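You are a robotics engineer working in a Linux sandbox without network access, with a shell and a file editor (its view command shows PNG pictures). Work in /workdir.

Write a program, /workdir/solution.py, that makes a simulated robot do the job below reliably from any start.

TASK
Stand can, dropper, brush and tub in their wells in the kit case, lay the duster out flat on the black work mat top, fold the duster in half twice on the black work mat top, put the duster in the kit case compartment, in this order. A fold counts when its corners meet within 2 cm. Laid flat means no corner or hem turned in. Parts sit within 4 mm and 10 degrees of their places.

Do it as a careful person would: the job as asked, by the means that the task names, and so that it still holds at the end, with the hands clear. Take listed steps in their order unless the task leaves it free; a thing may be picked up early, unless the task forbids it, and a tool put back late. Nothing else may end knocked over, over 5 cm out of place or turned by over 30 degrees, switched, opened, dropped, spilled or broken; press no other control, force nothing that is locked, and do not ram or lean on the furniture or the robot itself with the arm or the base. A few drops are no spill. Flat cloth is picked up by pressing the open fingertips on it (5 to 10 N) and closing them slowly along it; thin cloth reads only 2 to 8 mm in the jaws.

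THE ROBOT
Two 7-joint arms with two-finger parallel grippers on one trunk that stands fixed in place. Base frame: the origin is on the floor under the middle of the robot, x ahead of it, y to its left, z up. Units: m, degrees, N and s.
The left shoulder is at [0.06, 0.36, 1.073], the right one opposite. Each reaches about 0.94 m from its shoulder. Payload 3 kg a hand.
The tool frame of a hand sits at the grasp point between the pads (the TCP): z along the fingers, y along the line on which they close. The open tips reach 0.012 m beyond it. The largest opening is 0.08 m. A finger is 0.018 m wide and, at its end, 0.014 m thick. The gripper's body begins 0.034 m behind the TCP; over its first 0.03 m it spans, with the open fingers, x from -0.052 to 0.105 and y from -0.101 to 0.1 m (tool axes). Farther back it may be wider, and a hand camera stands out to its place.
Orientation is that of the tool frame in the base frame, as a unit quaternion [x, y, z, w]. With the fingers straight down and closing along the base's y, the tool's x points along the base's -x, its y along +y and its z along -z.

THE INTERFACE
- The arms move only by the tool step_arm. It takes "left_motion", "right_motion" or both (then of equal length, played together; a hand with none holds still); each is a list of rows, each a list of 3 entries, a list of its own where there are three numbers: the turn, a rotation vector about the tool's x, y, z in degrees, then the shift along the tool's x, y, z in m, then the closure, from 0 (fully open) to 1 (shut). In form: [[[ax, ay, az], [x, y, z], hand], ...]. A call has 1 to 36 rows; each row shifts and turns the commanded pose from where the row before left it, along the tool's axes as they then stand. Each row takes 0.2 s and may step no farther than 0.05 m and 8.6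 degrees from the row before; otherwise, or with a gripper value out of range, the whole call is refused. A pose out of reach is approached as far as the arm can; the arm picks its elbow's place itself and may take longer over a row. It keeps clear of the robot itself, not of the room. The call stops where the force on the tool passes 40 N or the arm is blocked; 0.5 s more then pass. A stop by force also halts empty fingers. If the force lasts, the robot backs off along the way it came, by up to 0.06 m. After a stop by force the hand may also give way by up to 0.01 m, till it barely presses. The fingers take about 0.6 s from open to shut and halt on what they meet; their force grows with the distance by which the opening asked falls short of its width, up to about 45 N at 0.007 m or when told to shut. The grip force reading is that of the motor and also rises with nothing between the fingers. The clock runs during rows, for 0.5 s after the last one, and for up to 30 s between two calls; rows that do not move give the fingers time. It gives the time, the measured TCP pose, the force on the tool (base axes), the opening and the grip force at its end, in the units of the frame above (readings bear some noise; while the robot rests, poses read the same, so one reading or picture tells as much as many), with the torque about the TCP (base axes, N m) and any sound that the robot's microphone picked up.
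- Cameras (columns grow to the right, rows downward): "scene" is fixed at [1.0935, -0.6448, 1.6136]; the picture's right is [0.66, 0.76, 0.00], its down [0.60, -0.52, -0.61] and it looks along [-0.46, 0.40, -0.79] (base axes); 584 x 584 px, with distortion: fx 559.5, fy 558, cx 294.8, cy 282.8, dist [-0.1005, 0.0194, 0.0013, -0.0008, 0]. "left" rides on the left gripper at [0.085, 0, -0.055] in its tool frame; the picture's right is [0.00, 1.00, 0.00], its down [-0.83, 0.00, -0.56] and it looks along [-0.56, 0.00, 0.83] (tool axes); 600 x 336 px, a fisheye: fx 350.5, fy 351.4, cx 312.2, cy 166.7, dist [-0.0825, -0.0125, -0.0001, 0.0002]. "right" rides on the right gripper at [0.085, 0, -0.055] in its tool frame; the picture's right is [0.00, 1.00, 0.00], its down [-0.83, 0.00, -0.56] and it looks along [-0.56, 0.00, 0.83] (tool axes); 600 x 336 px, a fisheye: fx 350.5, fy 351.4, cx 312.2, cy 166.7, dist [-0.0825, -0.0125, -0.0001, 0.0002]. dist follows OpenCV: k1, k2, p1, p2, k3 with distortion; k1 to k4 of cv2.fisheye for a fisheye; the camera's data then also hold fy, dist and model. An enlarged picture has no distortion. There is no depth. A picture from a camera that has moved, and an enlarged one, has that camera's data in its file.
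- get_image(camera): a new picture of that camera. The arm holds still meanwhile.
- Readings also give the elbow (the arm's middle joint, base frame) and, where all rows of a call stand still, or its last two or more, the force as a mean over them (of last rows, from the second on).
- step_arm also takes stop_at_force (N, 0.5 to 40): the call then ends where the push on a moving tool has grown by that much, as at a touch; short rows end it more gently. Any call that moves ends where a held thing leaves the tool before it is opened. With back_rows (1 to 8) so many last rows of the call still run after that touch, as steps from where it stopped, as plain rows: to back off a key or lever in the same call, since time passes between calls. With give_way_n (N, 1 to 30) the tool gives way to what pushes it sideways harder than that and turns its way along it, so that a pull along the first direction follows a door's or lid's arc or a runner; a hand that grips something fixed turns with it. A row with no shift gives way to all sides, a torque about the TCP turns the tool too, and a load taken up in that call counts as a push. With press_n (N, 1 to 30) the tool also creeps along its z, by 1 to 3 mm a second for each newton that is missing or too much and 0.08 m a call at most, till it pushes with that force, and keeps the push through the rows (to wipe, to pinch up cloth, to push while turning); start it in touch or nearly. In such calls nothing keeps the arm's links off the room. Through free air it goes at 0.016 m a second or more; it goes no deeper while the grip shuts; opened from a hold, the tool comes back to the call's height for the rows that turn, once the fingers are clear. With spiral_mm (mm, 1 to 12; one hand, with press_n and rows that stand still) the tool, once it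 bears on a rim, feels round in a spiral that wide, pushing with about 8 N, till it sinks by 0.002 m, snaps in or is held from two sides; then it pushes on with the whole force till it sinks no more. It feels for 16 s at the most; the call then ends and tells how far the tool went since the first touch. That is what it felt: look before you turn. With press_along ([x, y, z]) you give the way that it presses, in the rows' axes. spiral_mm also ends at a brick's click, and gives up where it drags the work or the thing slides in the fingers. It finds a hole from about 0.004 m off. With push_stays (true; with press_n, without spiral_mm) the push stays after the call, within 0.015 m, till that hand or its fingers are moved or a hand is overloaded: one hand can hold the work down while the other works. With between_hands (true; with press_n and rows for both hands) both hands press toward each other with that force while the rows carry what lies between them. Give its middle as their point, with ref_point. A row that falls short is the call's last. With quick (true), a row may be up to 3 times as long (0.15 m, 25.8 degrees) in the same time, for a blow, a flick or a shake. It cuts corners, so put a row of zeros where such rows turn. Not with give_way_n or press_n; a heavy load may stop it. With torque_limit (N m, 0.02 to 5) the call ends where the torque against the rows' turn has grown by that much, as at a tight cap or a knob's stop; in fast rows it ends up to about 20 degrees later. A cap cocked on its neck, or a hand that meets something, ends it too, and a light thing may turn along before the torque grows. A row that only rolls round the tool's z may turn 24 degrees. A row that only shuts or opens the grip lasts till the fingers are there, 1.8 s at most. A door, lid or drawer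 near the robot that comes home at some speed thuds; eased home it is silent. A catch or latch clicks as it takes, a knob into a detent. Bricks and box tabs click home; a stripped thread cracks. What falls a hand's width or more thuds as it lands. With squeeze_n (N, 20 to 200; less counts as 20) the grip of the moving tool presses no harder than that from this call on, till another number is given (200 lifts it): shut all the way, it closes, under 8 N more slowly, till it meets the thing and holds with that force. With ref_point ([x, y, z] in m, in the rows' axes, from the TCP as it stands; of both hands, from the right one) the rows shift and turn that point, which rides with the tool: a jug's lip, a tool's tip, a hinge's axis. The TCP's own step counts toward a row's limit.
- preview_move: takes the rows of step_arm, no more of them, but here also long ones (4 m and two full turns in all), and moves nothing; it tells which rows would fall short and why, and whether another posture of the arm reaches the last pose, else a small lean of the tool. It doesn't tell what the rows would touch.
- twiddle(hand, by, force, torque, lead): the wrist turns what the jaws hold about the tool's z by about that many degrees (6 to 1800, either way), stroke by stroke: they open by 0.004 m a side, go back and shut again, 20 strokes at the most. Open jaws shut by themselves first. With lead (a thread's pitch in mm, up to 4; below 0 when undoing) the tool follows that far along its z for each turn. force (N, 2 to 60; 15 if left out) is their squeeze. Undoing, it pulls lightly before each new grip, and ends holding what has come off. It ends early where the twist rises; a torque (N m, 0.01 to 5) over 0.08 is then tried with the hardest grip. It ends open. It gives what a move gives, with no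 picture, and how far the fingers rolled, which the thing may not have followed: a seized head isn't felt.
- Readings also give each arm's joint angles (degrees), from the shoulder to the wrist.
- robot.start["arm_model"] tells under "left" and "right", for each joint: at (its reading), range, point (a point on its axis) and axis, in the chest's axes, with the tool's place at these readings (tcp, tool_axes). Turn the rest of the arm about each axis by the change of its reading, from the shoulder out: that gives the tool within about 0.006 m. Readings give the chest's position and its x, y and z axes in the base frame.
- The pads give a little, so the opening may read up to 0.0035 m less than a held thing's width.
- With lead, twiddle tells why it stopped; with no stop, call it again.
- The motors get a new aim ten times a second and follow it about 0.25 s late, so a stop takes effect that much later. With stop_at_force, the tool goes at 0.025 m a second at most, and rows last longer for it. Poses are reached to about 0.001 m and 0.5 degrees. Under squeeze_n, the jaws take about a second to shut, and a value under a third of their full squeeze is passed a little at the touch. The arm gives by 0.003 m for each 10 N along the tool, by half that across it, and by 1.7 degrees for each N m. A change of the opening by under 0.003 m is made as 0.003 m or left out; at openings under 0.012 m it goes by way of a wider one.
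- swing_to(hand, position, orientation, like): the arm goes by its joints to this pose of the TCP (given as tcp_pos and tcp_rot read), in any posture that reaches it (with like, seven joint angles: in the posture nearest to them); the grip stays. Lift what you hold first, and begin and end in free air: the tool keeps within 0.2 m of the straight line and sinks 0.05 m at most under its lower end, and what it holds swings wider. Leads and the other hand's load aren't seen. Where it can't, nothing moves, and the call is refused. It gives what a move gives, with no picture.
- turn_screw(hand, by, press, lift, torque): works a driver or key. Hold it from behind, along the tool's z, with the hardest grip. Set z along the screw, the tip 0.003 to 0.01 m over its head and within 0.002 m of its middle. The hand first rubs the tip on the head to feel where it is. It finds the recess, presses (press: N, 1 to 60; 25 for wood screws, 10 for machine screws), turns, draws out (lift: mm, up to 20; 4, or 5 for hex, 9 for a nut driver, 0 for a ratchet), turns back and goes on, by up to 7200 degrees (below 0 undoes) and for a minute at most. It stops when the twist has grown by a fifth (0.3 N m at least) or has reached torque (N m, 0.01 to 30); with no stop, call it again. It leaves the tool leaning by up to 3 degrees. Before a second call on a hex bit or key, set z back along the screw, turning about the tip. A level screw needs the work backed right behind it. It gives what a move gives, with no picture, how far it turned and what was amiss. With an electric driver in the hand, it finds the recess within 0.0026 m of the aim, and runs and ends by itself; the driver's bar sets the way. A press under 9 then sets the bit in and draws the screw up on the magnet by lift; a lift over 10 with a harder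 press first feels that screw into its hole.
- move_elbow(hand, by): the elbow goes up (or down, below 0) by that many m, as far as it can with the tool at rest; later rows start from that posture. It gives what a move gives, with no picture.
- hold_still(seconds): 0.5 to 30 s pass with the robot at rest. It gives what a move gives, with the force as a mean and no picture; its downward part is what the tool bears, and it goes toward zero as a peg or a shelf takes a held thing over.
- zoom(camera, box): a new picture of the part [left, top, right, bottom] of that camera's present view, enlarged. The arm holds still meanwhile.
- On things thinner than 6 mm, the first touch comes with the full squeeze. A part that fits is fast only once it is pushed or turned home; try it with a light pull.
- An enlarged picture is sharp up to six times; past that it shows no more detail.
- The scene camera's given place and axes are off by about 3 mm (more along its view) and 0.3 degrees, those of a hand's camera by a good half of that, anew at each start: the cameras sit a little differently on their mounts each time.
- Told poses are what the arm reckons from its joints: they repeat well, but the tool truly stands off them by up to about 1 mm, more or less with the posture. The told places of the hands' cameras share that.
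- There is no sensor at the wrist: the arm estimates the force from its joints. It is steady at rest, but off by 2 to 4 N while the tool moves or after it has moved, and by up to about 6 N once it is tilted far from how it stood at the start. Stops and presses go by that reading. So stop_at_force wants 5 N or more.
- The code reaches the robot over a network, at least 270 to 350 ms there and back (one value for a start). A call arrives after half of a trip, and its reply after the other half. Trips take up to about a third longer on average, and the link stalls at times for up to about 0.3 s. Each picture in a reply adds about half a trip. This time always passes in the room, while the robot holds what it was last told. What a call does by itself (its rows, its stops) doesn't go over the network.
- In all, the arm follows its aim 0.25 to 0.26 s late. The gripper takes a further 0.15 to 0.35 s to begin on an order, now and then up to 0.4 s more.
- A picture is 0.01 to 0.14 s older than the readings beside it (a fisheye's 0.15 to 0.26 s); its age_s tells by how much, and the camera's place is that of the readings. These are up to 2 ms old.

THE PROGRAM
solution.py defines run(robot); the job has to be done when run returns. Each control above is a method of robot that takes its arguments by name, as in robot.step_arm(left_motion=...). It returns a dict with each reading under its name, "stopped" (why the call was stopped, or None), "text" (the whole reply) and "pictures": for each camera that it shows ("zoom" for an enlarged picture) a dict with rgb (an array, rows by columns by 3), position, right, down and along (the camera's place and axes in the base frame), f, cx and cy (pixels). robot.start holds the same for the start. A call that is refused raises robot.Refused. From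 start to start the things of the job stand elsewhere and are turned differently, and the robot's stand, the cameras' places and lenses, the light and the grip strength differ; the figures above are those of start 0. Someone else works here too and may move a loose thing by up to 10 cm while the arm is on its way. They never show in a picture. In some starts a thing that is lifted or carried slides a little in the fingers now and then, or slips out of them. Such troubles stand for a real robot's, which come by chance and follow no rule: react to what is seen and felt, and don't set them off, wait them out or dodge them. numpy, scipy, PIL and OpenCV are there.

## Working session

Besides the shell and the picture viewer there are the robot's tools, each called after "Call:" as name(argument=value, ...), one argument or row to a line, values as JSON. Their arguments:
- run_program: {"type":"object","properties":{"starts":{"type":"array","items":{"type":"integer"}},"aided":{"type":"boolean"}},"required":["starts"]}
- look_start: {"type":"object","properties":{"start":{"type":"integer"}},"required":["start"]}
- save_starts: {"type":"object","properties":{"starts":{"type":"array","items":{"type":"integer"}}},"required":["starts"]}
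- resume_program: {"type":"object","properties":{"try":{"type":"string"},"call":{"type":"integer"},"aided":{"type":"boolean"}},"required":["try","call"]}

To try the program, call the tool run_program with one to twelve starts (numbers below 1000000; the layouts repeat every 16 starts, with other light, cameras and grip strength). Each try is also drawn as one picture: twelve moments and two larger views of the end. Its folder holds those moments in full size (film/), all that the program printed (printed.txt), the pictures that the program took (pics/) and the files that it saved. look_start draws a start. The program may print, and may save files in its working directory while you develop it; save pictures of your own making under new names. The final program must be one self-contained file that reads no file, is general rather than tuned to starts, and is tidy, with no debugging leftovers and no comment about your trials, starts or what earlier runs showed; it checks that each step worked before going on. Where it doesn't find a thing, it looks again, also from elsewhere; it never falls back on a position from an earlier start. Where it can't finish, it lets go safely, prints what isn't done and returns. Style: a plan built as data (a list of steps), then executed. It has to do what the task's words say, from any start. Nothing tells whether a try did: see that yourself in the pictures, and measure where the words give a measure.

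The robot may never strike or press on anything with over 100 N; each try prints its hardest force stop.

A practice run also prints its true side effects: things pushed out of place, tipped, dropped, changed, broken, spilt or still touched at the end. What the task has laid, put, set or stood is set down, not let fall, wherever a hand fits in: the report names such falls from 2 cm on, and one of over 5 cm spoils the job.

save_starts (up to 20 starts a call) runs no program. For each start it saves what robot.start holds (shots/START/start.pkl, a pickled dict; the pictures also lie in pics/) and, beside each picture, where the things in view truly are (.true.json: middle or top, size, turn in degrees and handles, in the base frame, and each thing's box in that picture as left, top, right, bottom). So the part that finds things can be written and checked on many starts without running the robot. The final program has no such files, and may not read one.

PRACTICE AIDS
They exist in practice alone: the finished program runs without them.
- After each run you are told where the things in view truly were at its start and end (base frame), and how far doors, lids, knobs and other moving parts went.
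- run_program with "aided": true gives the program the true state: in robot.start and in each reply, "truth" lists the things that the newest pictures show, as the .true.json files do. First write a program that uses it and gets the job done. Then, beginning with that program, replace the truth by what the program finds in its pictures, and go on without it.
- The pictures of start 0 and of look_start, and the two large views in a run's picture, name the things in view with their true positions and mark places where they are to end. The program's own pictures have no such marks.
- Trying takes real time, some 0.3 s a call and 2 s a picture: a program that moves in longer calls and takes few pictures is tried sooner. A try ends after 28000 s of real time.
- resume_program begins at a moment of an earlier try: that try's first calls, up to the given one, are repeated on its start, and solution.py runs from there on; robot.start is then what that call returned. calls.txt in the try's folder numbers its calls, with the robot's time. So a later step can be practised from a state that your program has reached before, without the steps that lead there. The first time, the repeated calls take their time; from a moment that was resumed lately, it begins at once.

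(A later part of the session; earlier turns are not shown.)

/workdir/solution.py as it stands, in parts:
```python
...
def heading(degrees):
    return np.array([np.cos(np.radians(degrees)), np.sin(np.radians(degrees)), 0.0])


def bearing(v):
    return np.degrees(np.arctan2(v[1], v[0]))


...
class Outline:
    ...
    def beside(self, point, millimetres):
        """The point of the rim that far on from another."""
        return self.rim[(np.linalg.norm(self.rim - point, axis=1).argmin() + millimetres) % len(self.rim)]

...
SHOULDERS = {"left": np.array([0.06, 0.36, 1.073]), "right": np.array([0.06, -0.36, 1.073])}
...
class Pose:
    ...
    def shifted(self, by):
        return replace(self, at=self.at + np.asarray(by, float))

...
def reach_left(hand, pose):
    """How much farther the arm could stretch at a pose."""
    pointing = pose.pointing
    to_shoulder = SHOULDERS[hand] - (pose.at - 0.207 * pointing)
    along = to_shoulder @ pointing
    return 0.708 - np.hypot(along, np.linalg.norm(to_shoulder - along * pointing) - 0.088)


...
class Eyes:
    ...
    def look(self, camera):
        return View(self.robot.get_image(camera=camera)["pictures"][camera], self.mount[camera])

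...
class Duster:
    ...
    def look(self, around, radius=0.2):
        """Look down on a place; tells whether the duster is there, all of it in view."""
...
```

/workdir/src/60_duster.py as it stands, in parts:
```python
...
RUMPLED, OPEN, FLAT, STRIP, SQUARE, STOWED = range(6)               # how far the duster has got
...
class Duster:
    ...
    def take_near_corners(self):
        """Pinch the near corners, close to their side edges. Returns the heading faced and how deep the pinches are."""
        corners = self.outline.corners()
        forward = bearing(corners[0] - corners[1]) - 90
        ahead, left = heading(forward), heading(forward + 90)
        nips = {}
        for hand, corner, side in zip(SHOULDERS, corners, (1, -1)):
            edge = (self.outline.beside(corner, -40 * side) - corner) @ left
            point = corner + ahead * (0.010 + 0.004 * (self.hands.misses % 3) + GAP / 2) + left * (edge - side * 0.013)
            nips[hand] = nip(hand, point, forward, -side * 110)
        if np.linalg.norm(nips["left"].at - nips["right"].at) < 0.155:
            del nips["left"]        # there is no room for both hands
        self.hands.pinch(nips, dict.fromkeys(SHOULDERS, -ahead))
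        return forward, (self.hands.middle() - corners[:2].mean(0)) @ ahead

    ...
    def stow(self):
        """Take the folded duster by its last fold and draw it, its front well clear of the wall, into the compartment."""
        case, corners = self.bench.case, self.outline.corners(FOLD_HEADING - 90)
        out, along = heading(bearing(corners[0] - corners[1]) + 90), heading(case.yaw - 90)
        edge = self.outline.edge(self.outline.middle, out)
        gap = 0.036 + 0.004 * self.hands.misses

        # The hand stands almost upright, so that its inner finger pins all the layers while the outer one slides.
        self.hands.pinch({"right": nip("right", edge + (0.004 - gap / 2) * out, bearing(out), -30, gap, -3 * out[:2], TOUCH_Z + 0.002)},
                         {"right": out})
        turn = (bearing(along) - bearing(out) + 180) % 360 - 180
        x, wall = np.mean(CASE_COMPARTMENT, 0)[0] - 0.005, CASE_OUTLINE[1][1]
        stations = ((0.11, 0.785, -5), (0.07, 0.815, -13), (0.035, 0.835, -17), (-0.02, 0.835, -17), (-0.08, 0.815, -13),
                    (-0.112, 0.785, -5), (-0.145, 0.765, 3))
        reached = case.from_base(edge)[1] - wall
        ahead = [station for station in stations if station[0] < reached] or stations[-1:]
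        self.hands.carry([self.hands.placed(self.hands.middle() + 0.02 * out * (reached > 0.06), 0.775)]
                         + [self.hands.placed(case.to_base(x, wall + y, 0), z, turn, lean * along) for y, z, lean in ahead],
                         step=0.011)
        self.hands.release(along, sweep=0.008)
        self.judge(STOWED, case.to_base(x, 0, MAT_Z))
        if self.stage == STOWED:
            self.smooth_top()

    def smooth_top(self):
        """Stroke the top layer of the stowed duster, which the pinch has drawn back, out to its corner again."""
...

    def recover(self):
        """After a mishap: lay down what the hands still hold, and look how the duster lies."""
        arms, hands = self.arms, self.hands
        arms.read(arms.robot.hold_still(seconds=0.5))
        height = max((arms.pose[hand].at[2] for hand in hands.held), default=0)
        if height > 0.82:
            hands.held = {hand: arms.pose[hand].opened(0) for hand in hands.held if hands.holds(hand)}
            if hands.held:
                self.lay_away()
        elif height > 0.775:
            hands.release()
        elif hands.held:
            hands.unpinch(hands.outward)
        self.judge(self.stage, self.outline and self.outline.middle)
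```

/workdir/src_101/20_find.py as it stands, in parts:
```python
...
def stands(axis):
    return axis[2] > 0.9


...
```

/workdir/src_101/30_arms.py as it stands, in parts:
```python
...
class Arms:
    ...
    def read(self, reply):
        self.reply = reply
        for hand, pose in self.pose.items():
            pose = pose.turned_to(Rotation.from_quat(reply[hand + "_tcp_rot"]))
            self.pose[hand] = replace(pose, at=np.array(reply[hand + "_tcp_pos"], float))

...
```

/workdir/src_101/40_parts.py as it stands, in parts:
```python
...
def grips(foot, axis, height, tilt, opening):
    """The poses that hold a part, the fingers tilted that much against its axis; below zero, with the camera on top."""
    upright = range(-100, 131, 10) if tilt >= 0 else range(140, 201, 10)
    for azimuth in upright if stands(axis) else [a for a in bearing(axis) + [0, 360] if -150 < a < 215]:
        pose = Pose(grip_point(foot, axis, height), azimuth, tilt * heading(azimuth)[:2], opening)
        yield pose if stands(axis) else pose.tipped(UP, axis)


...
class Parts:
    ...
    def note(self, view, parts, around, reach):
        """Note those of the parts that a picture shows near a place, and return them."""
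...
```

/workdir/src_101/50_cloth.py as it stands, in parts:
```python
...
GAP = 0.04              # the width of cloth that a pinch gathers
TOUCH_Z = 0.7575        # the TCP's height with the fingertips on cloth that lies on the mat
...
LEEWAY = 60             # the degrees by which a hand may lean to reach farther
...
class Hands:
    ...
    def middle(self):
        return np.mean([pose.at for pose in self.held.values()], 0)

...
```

```bash
cd /workdir && python3 - <<'EOF'
import numpy as np, glob
src=''.join(open(f).read() for f in sorted(glob.glob('/workdir/src/[0-8]*.py')))
g={}; exec(compile(src,'s','exec'),g)
nip,rl=g['nip'],g['reach_left']
for p in ((0.765,-0.035),(0.79,-0.035),(0.81,-0.035),(0.73,-0.085),(0.765,-0.085),(0.70,-0.1)):
    print(p,[ (a, int(np.linalg.norm((n:=nip('left',np.r_[p,0.745],a,-110,leeway=24)).lean)), round(rl('left',n)*1e3)) for a in (-26,-10,0,10,20,30,45)])
EOF
grep -h 'JUDGE 1' runs/10[12]_*/log.txt | cut -c1-20 | tr '\n' ' '; grep -n "nip(\|LEEWAY" src/*.py | cut -c1-170; ls runs/102_start274/pics | grep zoom | tail -16 | head -3; sed -n 1,400p src/40_parts.py
```

```text
(0.765, -0.035) [(-26, 23, -22), (-10, 24, 0), (0, 24, 13), (10, 18, 15), (20, 13, 14), (30, 12, 14), (45, 12, 18)]
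(0.79, -0.035) [(-26, 23, -45), (-10, 24, -22), (0, 24, -10), (10, 23, 2), (20, 24, 11), (30, 22, 15), (45, 20, 17)]
(0.81, -0.035) [(-26, 24, -63), (-10, 24, -40), (0, 24, -28), (10, 24, -16), (20, 24, -7), (30, 24, 1), (45, 24, 8)]
(0.73, -0.085) [(-26, 24, -12), (-10, 23, 10), (0, 18, 14), (10, 14, 15), (20, 12, 15), (30, 10, 13), (45, 10, 16)]
(0.765, -0.085) [(-26, 24, -43), (-10, 23, -21), (0, 24, -9), (10, 23, 2), (20, 23, 11), (30, 22, 13), (45, 20, 14)]
(0.7, -0.1) [(-26, 24, 7), (-10, 9, 14), (0, 8, 15), (10, 5, 14), (20, 5, 16), (30, 4, 12), (45, 4, 13)]
   JUDGE 1 1 0.737 1    JUDGE 1 1 0.863 1    JUDGE 1 1 0.815 9    JUDGE 1 1 0.954 1    JUDGE 1 1 0.828 1    JUDGE 1 1 0.858 1    JUDGE 1 1 0.766 1    JUDGE 1 1 0.984 9    JUDGE 1 1 0.792 9    JUDGE 1 1 0.971 9    JUDGE 1 1 0.782 9    JUDGE 1 1 0.978 9    JUDGE 1 1 0.808 9    JUDGE 1 1 0.972 9    JUDGE 1 1 0.791 9    JUDGE 1 1 0.983 9    JUDGE 1 1 0.788 9    JUDGE 1 1 0.986 9    JUDGE 1 1 0.75 10    JUDGE 1 1 0.967 9    JUDGE 1 1 0.779 9    JUDGE 1 1 0.973 9    JUDGE 1 1 0.758 1    JUDGE 1 1 0.984 9    JUDGE 1 1 0.79 92    JUDGE 1 1 0.965 9    JUDGE 1 1 0.763 1    JUDGE 1 1 0.949 9    JUDGE 1 1 0.79 92    JUDGE 1 1 0.988 9    JUDGE 1 1 0.78 92    JUDGE 1 1 0.97 94    JUDGE 1 1 0.786 1    JUDGE 1 1 0.981 9    JUDGE 1 1 0.806 9    JUDGE 1 1 0.981 9    JUDGE 1 1 0.802 9    JUDGE 1 1 0.975 9    JUDGE 1 1 0.802 9    JUDGE 1 1 0.989 9    JUDGE 1 0 0.643 1    JUDGE 1 1 0.812 9    JUDGE 1 1 0.992 9    JUDGE 1 1 0.793 9    JUDGE 1 1 0.995 9    JUDGE 1 1 0.769 1    JUDGE 1 1 0.964 9    JUDGE 1 1 0.79 95    JUDGE 1 1 0.957 9    JUDGE 1 1 0.803 9    JUDGE 1 1 0.962 9 src/50_cloth.py:8:LEEWAY = 60             # the degrees by which a hand may lean to reach farther
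src/50_cloth.py:12:def in_reach(hand, pose, leeway=LEEWAY, level=np.zeros(3)):
src/50_cloth.py:25:def drawn_in(way, leeway=LEEWAY):
src/50_cloth.py:34:def nip(hand, point, across, yaw, gap=GAP, lean=(0.0, 0.0), z=TOUCH_Z, leeway=LEEWAY):
src/50_cloth.py:70:        self.leeway = LEEWAY
src/50_cloth.py:90:    def touch(self, nips, leeway=LEEWAY):
src/50_cloth.py:108:    def pinch(self, nips, outward=NOWHERE, thickest=FULL_OPENING, leeway=LEEWAY):
src/60_duster.py:86:        self.hands.pinch({hand: nip(hand, corner + ahead * (depth - corner @ ahead) + inset * left, forward, yaw,
src/60_duster.py:104:            nips[hand] = nip(hand, point, forward, -side * 110)
src/60_duster.py:139:            nips[hand] = nip(hand, near - 0.012 * back - 0.012 * side * left, bearing(back), -90 * side, 0)
src/60_duster.py:165:        self.hands.pinch({hand: nip(hand, end + 0.001 * heading(line - 90) - side * 0.02 * heading(line), line + 90, -90 * side)
src/60_duster.py:197:            right = nip("right", np.mean(rim, 0) - inset * out, along, bearing(-out), STRIP_GAP,
src/60_duster.py:201:        left = nip("left", closed + 0.0195 * out, bearing(toward), bearing(out), STRIP_GAP, 22 * out[:2],
src/60_duster.py:253:        self.hands.pinch({"right": nip("right", edge + (0.004 - gap / 2) * out, bearing(out), -30, gap, -3 * out[:2], TOUCH_Z + 0.002)},
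src/60_duster.py:274:        self.hands.tug({"right": nip("right", point, case.yaw + 90, 0, 0, clear_of_can, TOUCH_Z + 0.003)},
156_zoom.json
156_zoom.png
161_zoom.json


# ---------------------------------------------------------------- the bench

TRAVEL_Z = 0.93         # an empty hand passes over everything on the bench at this height
PARKED = {"left": Pose(np.array([0.45, 0.48, 1.05]), -45.0, opening=FULL_OPENING),
          "right": Pose(np.array([0.50, -0.45, 1.02]), 0.0, opening=FULL_OPENING)}


class Bench:
    """The robot at its bench, and where the case and the mat are."""

    def __init__(self, robot):
        self.arms = Arms(robot)
        self.eyes = Eyes(robot, self.arms)
        self.case = self.mat = None

    def has_bearings(self):
        return self.eyes.mount["right"] is not None

    def way_to(self, hand, pose):
        """The way of an empty hand to a pose, over everything."""
        return [end.raised_to(TRAVEL_Z) for end in (self.arms.pose[hand], pose) if end.at[2] < TRAVEL_Z] + [pose]

    def travel(self, hand, pose):
        self.arms.move({hand: self.way_to(hand, pose)}, step=0.048)

    def look_at(self, target, distance, yaw, radius):
        """An enlarged picture of a place from the right hand, which leans forward as far as the arm needs."""
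        poses = [looking_at(target, distance, yaw, (tilt, 0)) for tilt in (0, 10, 20, 30)]
        self.travel("right", next((pose for pose in poses if reach_left("right", pose) > 0.005), poses[-1]))
        return self.eyes.zoom("right", target, radius)

    def overviews(self):
        """Pictures of the whole bench, from one place after another."""
        for hand in SHOULDERS:
            self.travel(hand, PARKED[hand].shifted([-0.05, 0, 0]))
        yield self.eyes.look("scene")
        for y in (-0.5, -0.15):
            self.travel("right", looking_at([0.75, y, TABLE_Z], 0.5, 0))
            yield self.eyes.look("right")

    def seat_camera(self, case):
        """Look at the wells from four sides, which places the case and the right hand's camera; tells whether it did."""
        views = []
        for yaw, tilt, distance in ((90, 20, 0.28), (0, 0, 0.30), (0, 15, 0.22), (-90, 20, 0.26)):
            middle = case.to_base(0, 0, CASE_BLOCK_Z)
            self.travel("right", looking_at(middle, distance, yaw, (tilt, 0)))
            views.append(self.eyes.zoom("right", middle, 0.11 if views else 0.13))
            if len(views) == 1 and not (case := find_case(views[0])):
                return False
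        case, mount, on_rim = fit_wells(views, case)
        if on_rim > 0.6:
            self.case, self.eyes.mount["right"] = case, mount
        return self.has_bearings()

    def get_bearings(self):
        """Find the mat and the case: roughly from afar, then closely."""
        for view in self.overviews():
            case, self.mat = find_case(view), self.mat or find_mat(view)
            if case and self.mat and self.seat_camera(case):
                self.mat = find_mat(self.look_at(self.mat.to_base(0, 0, MAT_Z), 0.52, 0, 0.24)) or self.mat
                return
        raise Trouble("the mat or the case is not to be seen")

    def look_at_case(self):
        """Find the case anew from above."""
        for distance, radius in ((0.45, 0.2), (0.6, 0.3)):
            view = self.look_at(self.case.to_base(*np.mean(CASE_OUTLINE, 0), CASE_RIM_Z), distance, 0, radius)
            case = follow_case(view, self.case)
            if case:
                self.case = case
                return
        raise Trouble("the case is not to be seen")

    def clear_hands(self):
        """Open the hands where they are, and take them away from the bench."""
        arms = self.arms
        for hand, parked in PARKED.items():
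            arms.play({hand: [arms.pose[hand].opened(min(arms.width(hand) + 0.01, FULL_OPENING))]})
            arms.play({hand: self.way_to(hand, parked)}, step=0.048)

    def ground(self, around, reach):
        """Points of whatever a thing may rest on near a place."""
        points = grid(np.subtract(around[:2], reach), np.add(around[:2], reach), 0.0015, TABLE_Z).reshape(-1, 3)
        points[np.abs(self.mat.from_base(points)).max(1) < MAT_SIDE / 2, 2] = MAT_Z
        for box, z in ((CASE_OUTLINE, CASE_FLOOR_Z), (CASE_BLOCK, CASE_BLOCK_Z)):
            points[within(self.case.from_base(points), box), 2] = z
        return points


# ---------------------------------------------------------------- standing the parts in their wells

LOOK_Z = 0.862          # no point of a hand is lower than this while it looks at a part
WELL_DEPTH = CASE_BLOCK_Z - CASE_FLOOR_Z
LOOKOUTS = ((-0.05, 0.16, -90, 12), (-0.05, 0.16, 90, 12), (-0.05, 0.0, 0, 10), (-0.05, 0.42, 0, 10),
            (0.15, 0.1, 0, 25), (-0.05, -0.2, 0, 10))       # x and y in the case's frame, the hand's yaw and tilt
REST = (-0.02, -0.04)                                       # where on the mat a fallen part is stood up again
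SIDINGS = ((0.05, 0.10), (0.09, -0.02), (-0.13, -0.10))     # where on the mat a part that is in the way may wait
TILTS = (0, 10, 20, 25, 30, 38)                             # of the fingers against a standing part
TAPS = [radius * heading(a) for radius, step in ((0, 360), (0.0015, 60), (0.003, 40)) for a in range(0, 360, step)]


def grip_point(foot, axis, height):
    """Where the jaws take a part: at a height above its foot, but with the fingertips clear of the table."""
    point = foot + axis * height
    return np.r_[point[:2], max(point[2], MAT_Z + 0.017)]


def grips(foot, axis, height, tilt, opening):
    """The poses that hold a part, the fingers tilted that much against its axis; below zero, with the camera on top."""
    upright = range(-100, 131, 10) if tilt >= 0 else range(140, 201, 10)
    for azimuth in upright if stands(axis) else [a for a in bearing(axis) + [0, 360] if -150 < a < 215]:
        pose = Pose(grip_point(foot, axis, height), azimuth, tilt * heading(azimuth)[:2], opening)
        yield pose if stands(axis) else pose.tipped(UP, axis)


def backed_off(pose):
    """The pose drawn back along the fingers till the whole hand is above the tallest part."""
    lowest = clearance(pose, np.zeros((0, 3))) + MAT_Z
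    return pose.shifted(pose.pointing * max(LOOK_Z - lowest, 0.045) / pose.pointing[2])


def rate_grip(pose, obstacles):
    """How good a grip pose is: room around the hand on its way in counts most."""
    if pose.pointing[2] > -0.5 or min(reach_left("right", end) for end in (pose, backed_off(pose))) < 0:
        return -1.0
    room = min(clearance(pose.toward(backed_off(pose), share), obstacles) for share in (0, 0.3, 0.6))
    return min(room, 0.012) + 0.1 * min(reach_left("right", pose), 0.02) - 0.00001 * abs(pose.yaw - 15)


class Parts:
    """Finds the parts and stands them in their wells with the right hand."""

    def __init__(self, bench):
        self.bench, self.arms, self.eyes = bench, bench.arms, bench.eyes
        self.spots = {}         # foot and axis of each part
        self.seated = []
        self.unsure = set()     # parts that may have fallen over
        self.in_hand = None
        self.hold = None        # foot and axis, in the tool frame, of the part in the hand

    def well(self, part):
        return self.bench.case.to_base(0, part.well_y, CASE_FLOOR_Z)

    def is_seated(self, part):
        return part in self.seated

    def loose(self):
        return [part for part in PARTS if part not in self.seated]

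    def obstacles(self, but):
        spots = {**self.spots, **{part: (self.well(part), UP) for part in self.seated}}
        return np.concatenate([case_skin(self.bench.case)]
                              + [part_skin(part, *spot) for part, spot in spots.items() if part is not but])

    def note(self, view, parts, around, reach):
        """Note those of the parts that a picture shows near a place, and return them."""
        ground, found = self.bench.ground(around, reach), []
        for part in parts:
            known = self.spots.get(part)
            spot = (find_fallen_part if known is None and part in self.unsure else find_part)([view], part, ground)
            if spot:
                found.append(part)
                if known is None or np.linalg.norm(spot[0] - known[0]) > 0.008:
                    self.spots[part] = spot
        return found

    def survey(self, wanted):
        """Look from several sides till all loose parts are found, and farther off till the wanted one is."""
        self.spots = {}
        for k, (x, y, yaw, tilt) in enumerate(LOOKOUTS):
            middle = self.bench.case.to_base(x, y, TABLE_Z + 0.03)
            self.bench.travel("right", looking_at(middle, 0.42, yaw, tilt * heading(yaw)[:2]))
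            for side in (-0.11, 0.11):
                missing = [part for part in self.loose() if part not in self.spots]
                if not missing or k > 2 and wanted not in missing:
                    return
                self.note(self.eyes.zoom("right", middle + side * heading(yaw + 90), 0.19), missing, middle, 0.35)
            if len(self.spots) == len(self.loose()):
                return
        if wanted not in self.spots:
            self.unsure.add(wanted)
            raise Trouble(f"the {wanted.name} is not to be seen")

    def goals(self, part):
        """Where to take a part, and by which heights and tilts: to its well; else to the mat, upright or lying handily."""
        rest, top = self.bench.mat.to_base(*REST, MAT_Z), [part.grip_height]
        return [((self.well(part), UP), product(top, TILTS)), ((rest, UP), product(top, TILTS + (-35, -50, -58))),
                ((rest + part.radius * UP, heading(130)), product(top + [0.04, 0.02], (90, 75, 60, 105, 120)))]

    def plan_grip(self, part, goals):
        """The pose that takes a part, the one that puts it down with that grip, and its foot and axis there; or None."""
        obstacles = self.obstacles(part)
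        for goal, holds in goals:
            options = []
            for height, tilt in holds:
                picks, places = (sorted(((rate_grip(pose, obstacles), pose) for pose in
                                         grips(*spot, height, tilt, part.grip_width + slack)), key=lambda rated: -rated[0])[:3]
                                 for spot, slack in ((self.spots[part], 0.018), (goal, 0.008)))
                options += [(min(a, b) + 0.2 * (a + b) - 0.00004 * min(abs(tilt), abs(tilt - 90)), pick, place)
                            for a, pick in picks for b, place in places if a > 0.001 and b > 0.002]
            for _, pick, place in sorted(options, key=lambda option: -option[0])[:12]:
                way = [*self.bench.way_to("right", backed_off(pick)), pick, pick.shifted(0.07 * UP),
                       place.shifted(0.07 * UP), place, backed_off(place)]
                if self.arms.can_follow("right", way):
                    return pick, place.opened(0), goal
        return None

    def drag(self, part, point, way):
        """Draw a lying part along under the shut fingertips; tells whether the hand had room for that."""
        obstacles, away = self.obstacles(part), unit((point - SHOULDERS["right"])[:2])
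        tips = point + part.radius * UP - 0.008 * unit(way)

        def rating(pose):
            return min(rate_grip(pose.shifted(share * way), obstacles) for share in (0, 1))

        poses = (Pose(tips, yaw, tilt * away) for tilt in (0, 20, 35, 48, 58) for yaw in range(-130, 200, 10))
        pose = max((pose.shifted(-0.012 * pose.pointing) for pose in poses), key=rating)
        if rating(pose) < 0.003:
            return False
        del self.spots[part]
        self.bench.travel("right", backed_off(pose.shifted(0.016 * UP)))
        self.arms.move({"right": [pose.shifted(0.016 * UP)]}, step=0.005, stop_at_force=7)
        self.arms.play({"right": [pose.shifted(-0.004 * UP)]}, step=0.002, stop_at_force=5)
        self.arms.play({"right": [self.arms.pose["right"].shifted(way)]}, step=0.003, press_n=5,
                       press_along=pose.turn.inv().apply(-UP).tolist())
        self.arms.move({"right": [self.arms.pose["right"].shifted(0.02 * UP)]}, step=0.005)
        return True

    def work_free(self, part):
        """Draw a lying part nearer if it is far off, else roll it to where it has more room; tells whether it did."""
        foot, axis = self.spots[part]
        ends = [foot + axis * part.height * share for share in (0.15, 0.55)]
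        nearest = min(ends, key=lambda end: np.linalg.norm(end - SHOULDERS["right"]))
        homeward = (SHOULDERS["right"] - nearest) * [1, 1, 0]
        if np.linalg.norm(homeward) > 0.75:
            return self.drag(part, nearest, (0.036 + 0.05 * abs(unit(homeward) @ axis) ** 4) * unit(homeward))
        middle, across, others = np.mean(ends, 0), 0.036 * unit(np.cross(UP, axis)), cKDTree(self.obstacles(part))
        return self.drag(part, middle, max((across, -across), key=lambda way: others.query(middle + way)[0]))

    def look_closely(self, part):
        """Measure a part that may have fallen from two sides; from a third where it is hidden."""
        foot, axis = self.spots[part]
        middle, views = foot + axis * part.height / 2, []
        space = np.reshape([grid(middle[:2] - 0.07, middle[:2] + 0.07, 0.003, z)
                            for z in np.arange(TABLE_Z, CASE_RIM_Z + 0.004, 0.004)], (-1, 3))
        for yaw in (-70, 70, 0):
            views.append(self.bench.look_at(middle, 0.3, yaw, 0.1))
            for earlier in views[:-1]:
                spot = find_fallen_part([earlier, views[-1]], part, space, (90, *range(-30, 70, 15)))
                if spot:
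                    self.spots[part] = spot
                    return
        if not stands(axis):        # a standing part is measured again from before its grip
            del self.spots[part]

    def look_from_grip(self, part, pick):
        """Measure a standing part from before its grip; returns the grip, or None if things are not as planned."""
        self.bench.travel("right", backed_off(pick))
        before = dict(self.spots)
        if part in self.note(self.eyes.look("right"), [other for other in before if stands(before[other][1])], pick.at, 0.16):
            foot, axis = self.spots[part]
            view = self.eyes.zoom("right", foot + axis * part.height / 2, 0.65 * part.height)
            for shift, lean in ((0.01, 0.01), (0.003, 0.05)):
                foot, axis, quality = fit_part([view], part, foot, axis, (shift, shift, 0.0005), lean)
            if quality > 0.5:
                self.spots[part] = (foot, axis)
                pick = replace(pick, at=grip_point(foot, axis, part.grip_height))
                undisturbed = all(self.spots[other] is spot for other, spot in before.items() if other is not part)
                roomy = undisturbed or rate_grip(pick, self.obstacles(part)) > 0.004
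                return pick if roomy and np.linalg.norm(foot - before[part][0]) < 0.012 else None
            self.unsure.add(part)
        del self.spots[part]
        return None

    def line_up(self, part, goals):
        """Find a part and bring the hand before it; returns what `plan_grip` does."""
        for _ in range(6):
            if part not in self.spots:
                self.survey(part)
            if part in self.unsure:
                self.look_closely(part)
            if part not in self.spots:
                continue
            plan, standing = self.plan_grip(part, goals(part)), stands(self.spots[part][1])
            if plan is None:
                if standing or not self.work_free(part):
                    return None
            elif not standing:
                self.bench.travel("right", backed_off(plan[0]))
                return plan
            elif pick := self.look_from_grip(part, plan[0]):
                return pick, *plan[1:]
        raise Trouble(f"the {part.name} cannot be made out")

    def held(self, pose, hold):
        """Foot and axis, in the base frame, of a part that a hand at a pose holds."""
        return pose.at + pose.turn.apply(hold[0]), pose.turn.apply(hold[1])

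    def measure_held(self, part, hold, slips=(0,)):
        """The held part's foot and axis in the tool frame, from an earlier measure and likely slips; None if unseen."""
        pose = self.arms.pose["right"]
        foot, axis = self.held(pose, hold)
        view = self.eyes.zoom("right", foot + axis * part.grip_height * 0.45, 0.6 * part.grip_height + 0.015)
        fits = [fit_part([view], part, foot - axis * slip, axis, (0.004, 0.004, 0.006), 0.1, (0, part.grip_height - 0.012))
                for slip in slips]
        foot, axis, quality = max(fits, key=lambda fit: fit[2] + 0.04 * (fit is fits[0]))
        return pose.turn.inv().apply([foot - pose.at, axis]) if quality > 0.5 else None

    def take(self, part, pick):
        """Grip a part. Returns by how much the camera misjudges its foot and axis in the jaws."""
        arms = self.arms
        foot, axis = self.spots.pop(part)
        self.unsure.add(part)
        arms.move({"right": [pick.toward(backed_off(pick), 0.75)]}, step=0.02)
        arms.move({"right": [pick]}, step=0.005, stop_at_force=7)
        arms.move({"right": [pick.opened(0)]})
        if abs(arms.width("right") - part.grip_width) > 0.007:
            raise Trouble(f"the {part.name} is not in the jaws")
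        pose = arms.pose["right"]
        self.in_hand, self.hold = part, pose.turn.inv().apply([foot - pose.at, axis])
        self.hold[0, 1] = -self.hold[1, 1] * part.grip_height       # the jaws centre it
        seen = self.measure_held(part, self.hold)
        return np.zeros((2, 3)) if seen is None else seen - self.hold

    def carry(self, part, goal):
        """Carry the part in the hand to a pose, no higher than needed: straight, or round the wells."""
        start, obstacles = self.arms.pose["right"], self.obstacles(part)
        nearest, aside = cKDTree(obstacles), -0.07 * heading(self.bench.case.yaw)

        def clear(way):
            poses = [a.toward(b, share) for a, b in zip(way, way[1:]) for share in np.linspace(0, 1, 13)]
            skin = np.concatenate([part_skin(part, *self.held(pose, self.hold)) for pose in poses])
            return skin[:, 2].min() > MAT_Z + 0.012 and nearest.query(skin)[0].min() > 0.014 and all(
                clearance(pose, obstacles) > 0.012 for pose in poses)

        ways = ([pose.raised_to(z) for pose in (start, *via, goal)]
                for z in np.arange(max(start.at[2], goal.at[2]), 1.0, 0.01)
                for via in ([], [goal.shifted(aside)], [start.shifted(aside), goal.shifted(aside)]))
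        way = next(filter(clear, ways), [start.raised_to(1.0), goal.raised_to(1.0)])
        self.arms.move({"right": [*way, goal]}, step=0.03)

    def seat(self, foot, axis):
        """The pose, turned as little as may be, that brings the held part to a foot and an axis."""
        pose = self.arms.pose["right"]
        pose = pose.tipped(pose.turn.apply(self.hold[1]), axis)
        return replace(pose, at=foot - pose.turn.apply(self.hold[0]))

    def refit_case(self, view):
        """Follow a small shift of the case by the rims of its empty wells; tells whether they were found."""
        known = self.bench.case
        for shift, enough in [(np.zeros(3), 0.3)] + [(0.009 * heading(a), 0.55) for a in range(0, 360, 60)]:
            case, _, on_rim = fit_wells([view], replace(known, origin=known.origin + shift[:2]), self.loose(),
                                        self.eyes.mount["right"])
            if on_rim > enough and abs(case.yaw - known.yaw) < 4:
                self.bench.case = case
                return True
        return False

    def tap_into_well(self, seat):
        """Let the held part down to its seat; where it meets the rim, try again a little to the side."""
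        arms = self.arms
        arms.move({"right": [seat.shifted((WELL_DEPTH + 0.02) * UP)]}, step=0.02)
        for offset in TAPS:
            aim, now = seat.shifted(offset), arms.pose["right"]
            over = aim.shifted((WELL_DEPTH + 0.006) * UP)
            arms.move({"right": [now.raised_to(max(over.at[2], now.at[2])), over]}, step=0.02)
            if not arms.play({"right": [aim.shifted((WELL_DEPTH - 0.009) * UP)]}, step=0.002, stop_at_force=7):
                arms.play({"right": [aim.shifted(-0.006 * UP)]}, step=0.003, stop_at_force=7)
            if arms.pose["right"].at[2] < seat.at[2] + 0.009:
                return True
        arms.move({"right": [seat.shifted((WELL_DEPTH + 0.035) * UP)]})
        return False

    def lower_into_well(self, part, misjudged):
        """Line the held part up with its well by sight, and let it down till it stands on the well's floor."""
        seen = self.measure_held(part, self.hold + misjudged, (0, 0.005, 0.01, -0.005))
        if seen is not None and (np.linalg.norm(seen - misjudged - self.hold, axis=1) > (0.003, 0.04)).any():
            self.hold = seen - misjudged        # it has slid in the jaws
        view = self.eyes.look("right")
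        in_sight = view.shows([self.well(other) + WELL_DEPTH * UP for other in self.loose() if other is not part] or
                              [self.well(part) + WELL_DEPTH * UP], border=25).mean()
        if not self.refit_case(view) and in_sight > 0.6:
            raise Trouble("the wells are not where they were")
        if not self.tap_into_well(self.seat(self.well(part), UP)):
            raise Trouble(f"the {part.name} does not go into its well")

    def set_down(self, part, place, goal):
        """Carry the held part to the mat and lower it there."""
        self.carry(part, place.shifted(0.02 * UP))
        self.arms.play({"right": [self.seat(*goal).shifted(rise * UP) for rise in (0.015, -0.008)]},
                       step=0.002, stop_at_force=6)
        self.let_go()
        self.spots[part] = goal

    def let_go(self):
        self.in_hand = None
        opened = self.arms.pose["right"].opened(self.arms.width("right") + 0.01)
        self.arms.move({"right": [opened]})
```

```bash
cd /workdir && python3 - <<'EOF'
p='src/60_duster.py'
s=open(p).read()
a=s.index("        if self.stage == STOWED:\n            self.smooth_top()"); b=s.index("    def recover(self):")
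s=s[:a]+"\n"+s[b:]
old=s[s.index("        nips = {}\n        for hand, corner, side in zip(SHOULDERS, corners, (1, -1)):"):s.index("        return forward, (self.hands.middle()")]
new='''        nips, outward = {}, {}
        for hand, corner, side in zip(SHOULDERS, corners, (1, -1)):
            edge = (self.outline.beside(corner, -40 * side) - corner) @ left
            point = corner + ahead * (0.010 + 0.004 * (self.hands.misses % 3) + GAP / 2) + left * (edge - side * 0.013)
            for across in forward + side * np.arange(0, 61, 10):    # turned, the hand can lean toward a far corner
                nips[hand], outward[hand] = nip(hand, point, across, -side * 110), -heading(across)
                if reach_left(hand, nips[hand]) > 0.005:
                    break
        if np.linalg.norm(nips["left"].at - nips["right"].at) < 0.155 or reach_left("left", nips["left"]) < 0:
            del nips["left"]        # it has no room, or does not get there
        self.hands.pinch(nips, outward)
'''
s=s.replace(old,new)
s=s.replace('''        self.hands.pinch({hand: nip(hand, end + 0.001 * heading(line - 90) - side * 0.02 * heading(line), line + 90, -90 * side)
''','''        ahead, leftward = heading(line - 90), heading(line)
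        self.hands.pinch({hand: nip(hand, end + 0.001 * ahead - side * 0.02 * leftward, line + 90, -90 * side)
''')
s=s.replace('''        self.hands.pinch({"right": nip("right", edge + (0.004 - gap / 2) * out, bearing(out), -30, gap, -3 * out[:2], TOUCH_Z + 0.002)},
                         {"right": out})
''','''        pose = nip("right", edge + (0.004 - gap / 2) * out, bearing(out), -30, gap, -3 * out[:2], TOUCH_Z + 0.002)
        self.hands.pinch({"right": pose}, {"right": out})
''')
open(p,'w').write(s)
p='src/50_cloth.py'
s=open(p).read()
s=s.replace('''LEEWAY = 60             # the degrees by which a hand may lean to reach farther
''','''LEEWAY = 60             # the degrees by which a hand may lean to reach farther
LOW_LEEWAY = 24         # the same with its fingertips on the mat, which its body must not meet
''')
s=s.replace("z=TOUCH_Z, leeway=LEEWAY):","z=TOUCH_Z, leeway=LOW_LEEWAY):")
open(p,'w').write(s)
p='src/00_head.py'
s=open(p).read().rstrip('\n')+'\n'; open(p,'w').write(s)
EOF
diff src_101/60_duster.py src/60_duster.py; diff src_101/50_cloth.py src/50_cloth.py
bash dev/build.sh dev/x_all.py; timeout 100 python3 dev/mock2.py 1 2>&1 | tail -12 | cut -c1-150
cat src/[0-8]*.py > solution.py; python3 -m py_compile solution.py; rm -rf __pycache__; python3 -m pyflakes solution.py 2>&1 | head; awk 'length>125{print FILENAME": "FNR": "length}' solution.py; grep -n -i "trial\|start [0-9]\|debug\|log(\|open(" solution.py | head; wc -l solution.py; python3 - <<'EOF'
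import re
s=open('/workdir/solution.py').read(); print([s[:m.start()].count('\n') for m in re.finditer(r'\n{4,}',s)])
import numpy as np
g={}; exec(compile(s,'s','exec'),g)
class B: pass
b=B(); b.arms=None; b.eyes=None
d=g['Duster'](b)
t=np.linspace(0,1,230,endpoint=False)[:,None]
for P in ([(0.737,-0.015),(0.623,-0.245),(0.836,-0.276),(0.836,-0.024)],[(0.60,-0.015),(0.60,-0.275),(0.83,-0.276),(0.83,-0.02)]):
    P=[np.r_[p,0.745] for p in P]
    d.outline=g['Outline'](np.vstack([P[i]*(1-t)+P[(i+1)%4]*t for i in range(4)]))
    def pinch(n,o): 
        d.hands.held=n
        for h in n: print(h,n[h].at.round(3),round(n[h].yaw),np.round(n[h].lean),o[h].round(2),round(g['reach_left'](h,n[h]),3), np.round(g['in_reach'](h,n[h].shifted([0,0,0.022])).lean))
    d.hands.pinch=pinch
    print(d.take_near_corners())
EOF
```

```text
100c100
<         nips = {}
---
>         nips, outward = {}, {}
104,107c104,110
<             nips[hand] = nip(hand, point, forward, -side * 110)
<         if np.linalg.norm(nips["left"].at - nips["right"].at) < 0.155:
<             del nips["left"]        # there is no room for both hands
<         self.hands.pinch(nips, dict.fromkeys(SHOULDERS, -ahead))
---
>             for across in forward + side * np.arange(0, 61, 10):    # turned, the hand can lean toward a far corner
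>                 nips[hand], outward[hand] = nip(hand, point, across, -side * 110), -heading(across)
>                 if reach_left(hand, nips[hand]) > 0.005:
>                     break
>         if np.linalg.norm(nips["left"].at - nips["right"].at) < 0.155 or reach_left("left", nips["left"]) < 0:
>             del nips["left"]        # it has no room, or does not get there
>         self.hands.pinch(nips, outward)
165c168,169
<         self.hands.pinch({hand: nip(hand, end + 0.001 * heading(line - 90) - side * 0.02 * heading(line), line + 90, -90 * side)
---
>         ahead, leftward = heading(line - 90), heading(line)
>         self.hands.pinch({hand: nip(hand, end + 0.001 * ahead - side * 0.02 * leftward, line + 90, -90 * side)
190c194,195
<         closed, opened = self.outline.edge(corners[:2].mean(0), -out), self.outline.edge(corners[2:].mean(0), out)
---
>         closed = np.mean([self.outline.edge(corners[:2].mean(0) + side * 0.034 * toward, -out) for side in (-1, 1)], 0)
>         opened = self.outline.edge(corners[2:].mean(0), out)
196c201
<             right = nip("right", np.mean(rim, 0) - inset * out + 0.0015 * toward, along, bearing(-out), STRIP_GAP,
---
>             right = nip("right", np.mean(rim, 0) - inset * out, along, bearing(-out), STRIP_GAP,
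200c205
<         left = nip("left", closed + 0.0195 * out - 0.0015 * toward, bearing(toward), bearing(out), STRIP_GAP, 22 * out[:2],
---
>         left = nip("left", closed + 0.0195 * out, bearing(toward), bearing(out), STRIP_GAP, 22 * out[:2],
222c227
<         if self.retakes < 3 and not (-0.013 < askew < 0.004 and -0.004 < longer < 0.018 and apart < 0.204):
---
>         if self.retakes < 3 and not (-0.010 < askew < 0.007 and -0.008 < longer < 0.012 and apart < 0.204):
252,253c257,258
<         self.hands.pinch({"right": nip("right", edge + (0.004 - gap / 2) * out, bearing(out), -30, gap, -3 * out[:2], TOUCH_Z + 0.002)},
<                          {"right": out})
---
>         pose = nip("right", edge + (0.004 - gap / 2) * out, bearing(out), -30, gap, -3 * out[:2], TOUCH_Z + 0.002)
>         self.hands.pinch({"right": pose}, {"right": out})
8a9
> LOW_LEEWAY = 24         # the same with its fingertips on the mat, which its body must not meet
34c35
< def nip(hand, point, across, yaw, gap=GAP, lean=(0.0, 0.0), z=TOUCH_Z, leeway=LEEWAY):
---
> def nip(hand, point, across, yaw, gap=GAP, lean=(0.0, 0.0), z=TOUCH_Z, leeway=LOW_LEEWAY):
open_out 1
lay_flat 2
fold_once 3
Traceback (most recent call last):
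  File "/workdir/dev/mock2.py", line 20, in <module>
    getattr(D, name)(); print(name, D.stage)
    ~~~~~~~~~~~~~~~~^^
  File "solution.py", line 1617, in fold_again
  File "solution.py", line 1603, in take_strip
  File "solution.py", line 1578, in strip_nips
  File "solution.py", line 506, in rim_near
Trouble: the duster's rim is not where it was
python3.13: No module named pyflakes
solution.py: 265: 129
solution.py: 920: 127
solution.py: 983: 126
solution.py: 1138: 128
163:    logs = np.log(cv2.GaussianBlur(view.rgb, (0, 0), 0.7) + 8)
221:    brightness = np.log(view.rgb.mean(-1) + 8)
332:        logs = logs + np.sqrt(area) * np.log(fit + 0.03)
1725 solution.py
[]
left [ 0.761 -0.03   0.76 ] -96 [ -3. -24.] [-0.99  0.11 -0.  ] 0.009 [ -3. -24.]
right [ 0.661 -0.236  0.758] 64 [0. 0.] [-0.9   0.44 -0.  ] 0.171 [0. 0.]
(np.float64(-26.365415122553607), np.float64(0.029165327250236545))
left [ 0.63  -0.029  0.758] -90 [0. 0.] [-1. -0. -0.] 0.096 [0. 0.]
right [ 0.63  -0.262  0.758] 90 [0. 0.] [-1. -0. -0.] 0.206 [0. 0.]
(np.float64(0.0), np.float64(0.030000000000000027))
```

```bash
cd /workdir && sed -i 's/not (-0.010 < askew < 0.007 and/not (-0.010 < askew < 0.011 and/' src/60_duster.py && awk 'length>125{print FILENAME": "FNR": "$0}' src/[0-8]*.py
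```

```text
src/20_find.py: 121:     spread = np.r_[0.1, 0.1, 0.5 if mount is None else 0.1, 0.002, np.repeat([0.003, 0.002], 3) * (1 if mount is None else 1e-3)]
src/40_parts.py: 199:                                          grips(*spot, height, tilt, part.grip_width + slack)), key=lambda rated: -rated[0])[:3]
src/40_parts.py: 262:         if part in self.note(self.eyes.look("right"), [other for other in before if stands(before[other][1])], pick.at, 0.16):
src/40_parts.py: 417:             return min((np.linalg.norm(foot - point) for other, (foot, _) in self.spots.items() if other is not but), default=1)
```

```bash
cd /workdir && python3 - <<'EOF'
def sub(p,a,b):
    s=open(p).read(); assert s.count(a)==1,(p,a); open(p,'w').write(s.replace(a,b))
sub('src/20_find.py',"0.5 if mount is None else 0.1, 0.002, np.repeat([0.003, 0.002], 3) * (1","0.5 if mount is None else 0.1, 0.002,\n                   np.repeat([0.003, 0.002], 3) * (1")
sub('src/40_parts.py',"grips(*spot, height, tilt, part.grip_width + slack)), key=lambda rated: -rated[0])[:3]","grips(*spot, height, tilt, part.grip_width + slack)),\n                                        key=lambda rated: -rated[0])[:3]")
sub('src/40_parts.py','''        if part in self.note(self.eyes.look("right"), [other for other in before if stands(before[other][1])], pick.at, 0.16):''','''        standing = [other for other in before if stands(before[other][1])]
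        if part in self.note(self.eyes.look("right"), standing, pick.at, 0.16):''')
sub('src/40_parts.py',"in self.spots.items() if other is not but), default=1)","in self.spots.items() if other is not but),\n                       default=1)")
EOF
cat src/[0-8]*.py > solution.py; python3 -c "
import ast;ast.parse(open('solution.py').read()); g={}; exec(open('solution.py').read(),g); print('ok')"; awk 'length>125' solution.py | wc -l; grep -n "standing" src/40_parts.py | head; cp solution.py solution_103.bak
```

```text
ok
0
92:# ---------------------------------------------------------------- standing the parts in their wells
100:TILTS = (0, 10, 20, 25, 30, 38)                             # of the fingers against a standing part
256:        if not stands(axis):        # a standing part is measured again from before its grip
260:        """Measure a standing part from before its grip; returns the grip, or None if things are not as planned."""
263:        standing = [other for other in before if stands(before[other][1])]
264:        if part in self.note(self.eyes.look("right"), standing, pick.at, 0.16):
288:            plan, standing = self.plan_grip(part, goals(part)), stands(self.spots[part][1])
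290:                if standing or not self.work_free(part):
292:            elif not standing:
```

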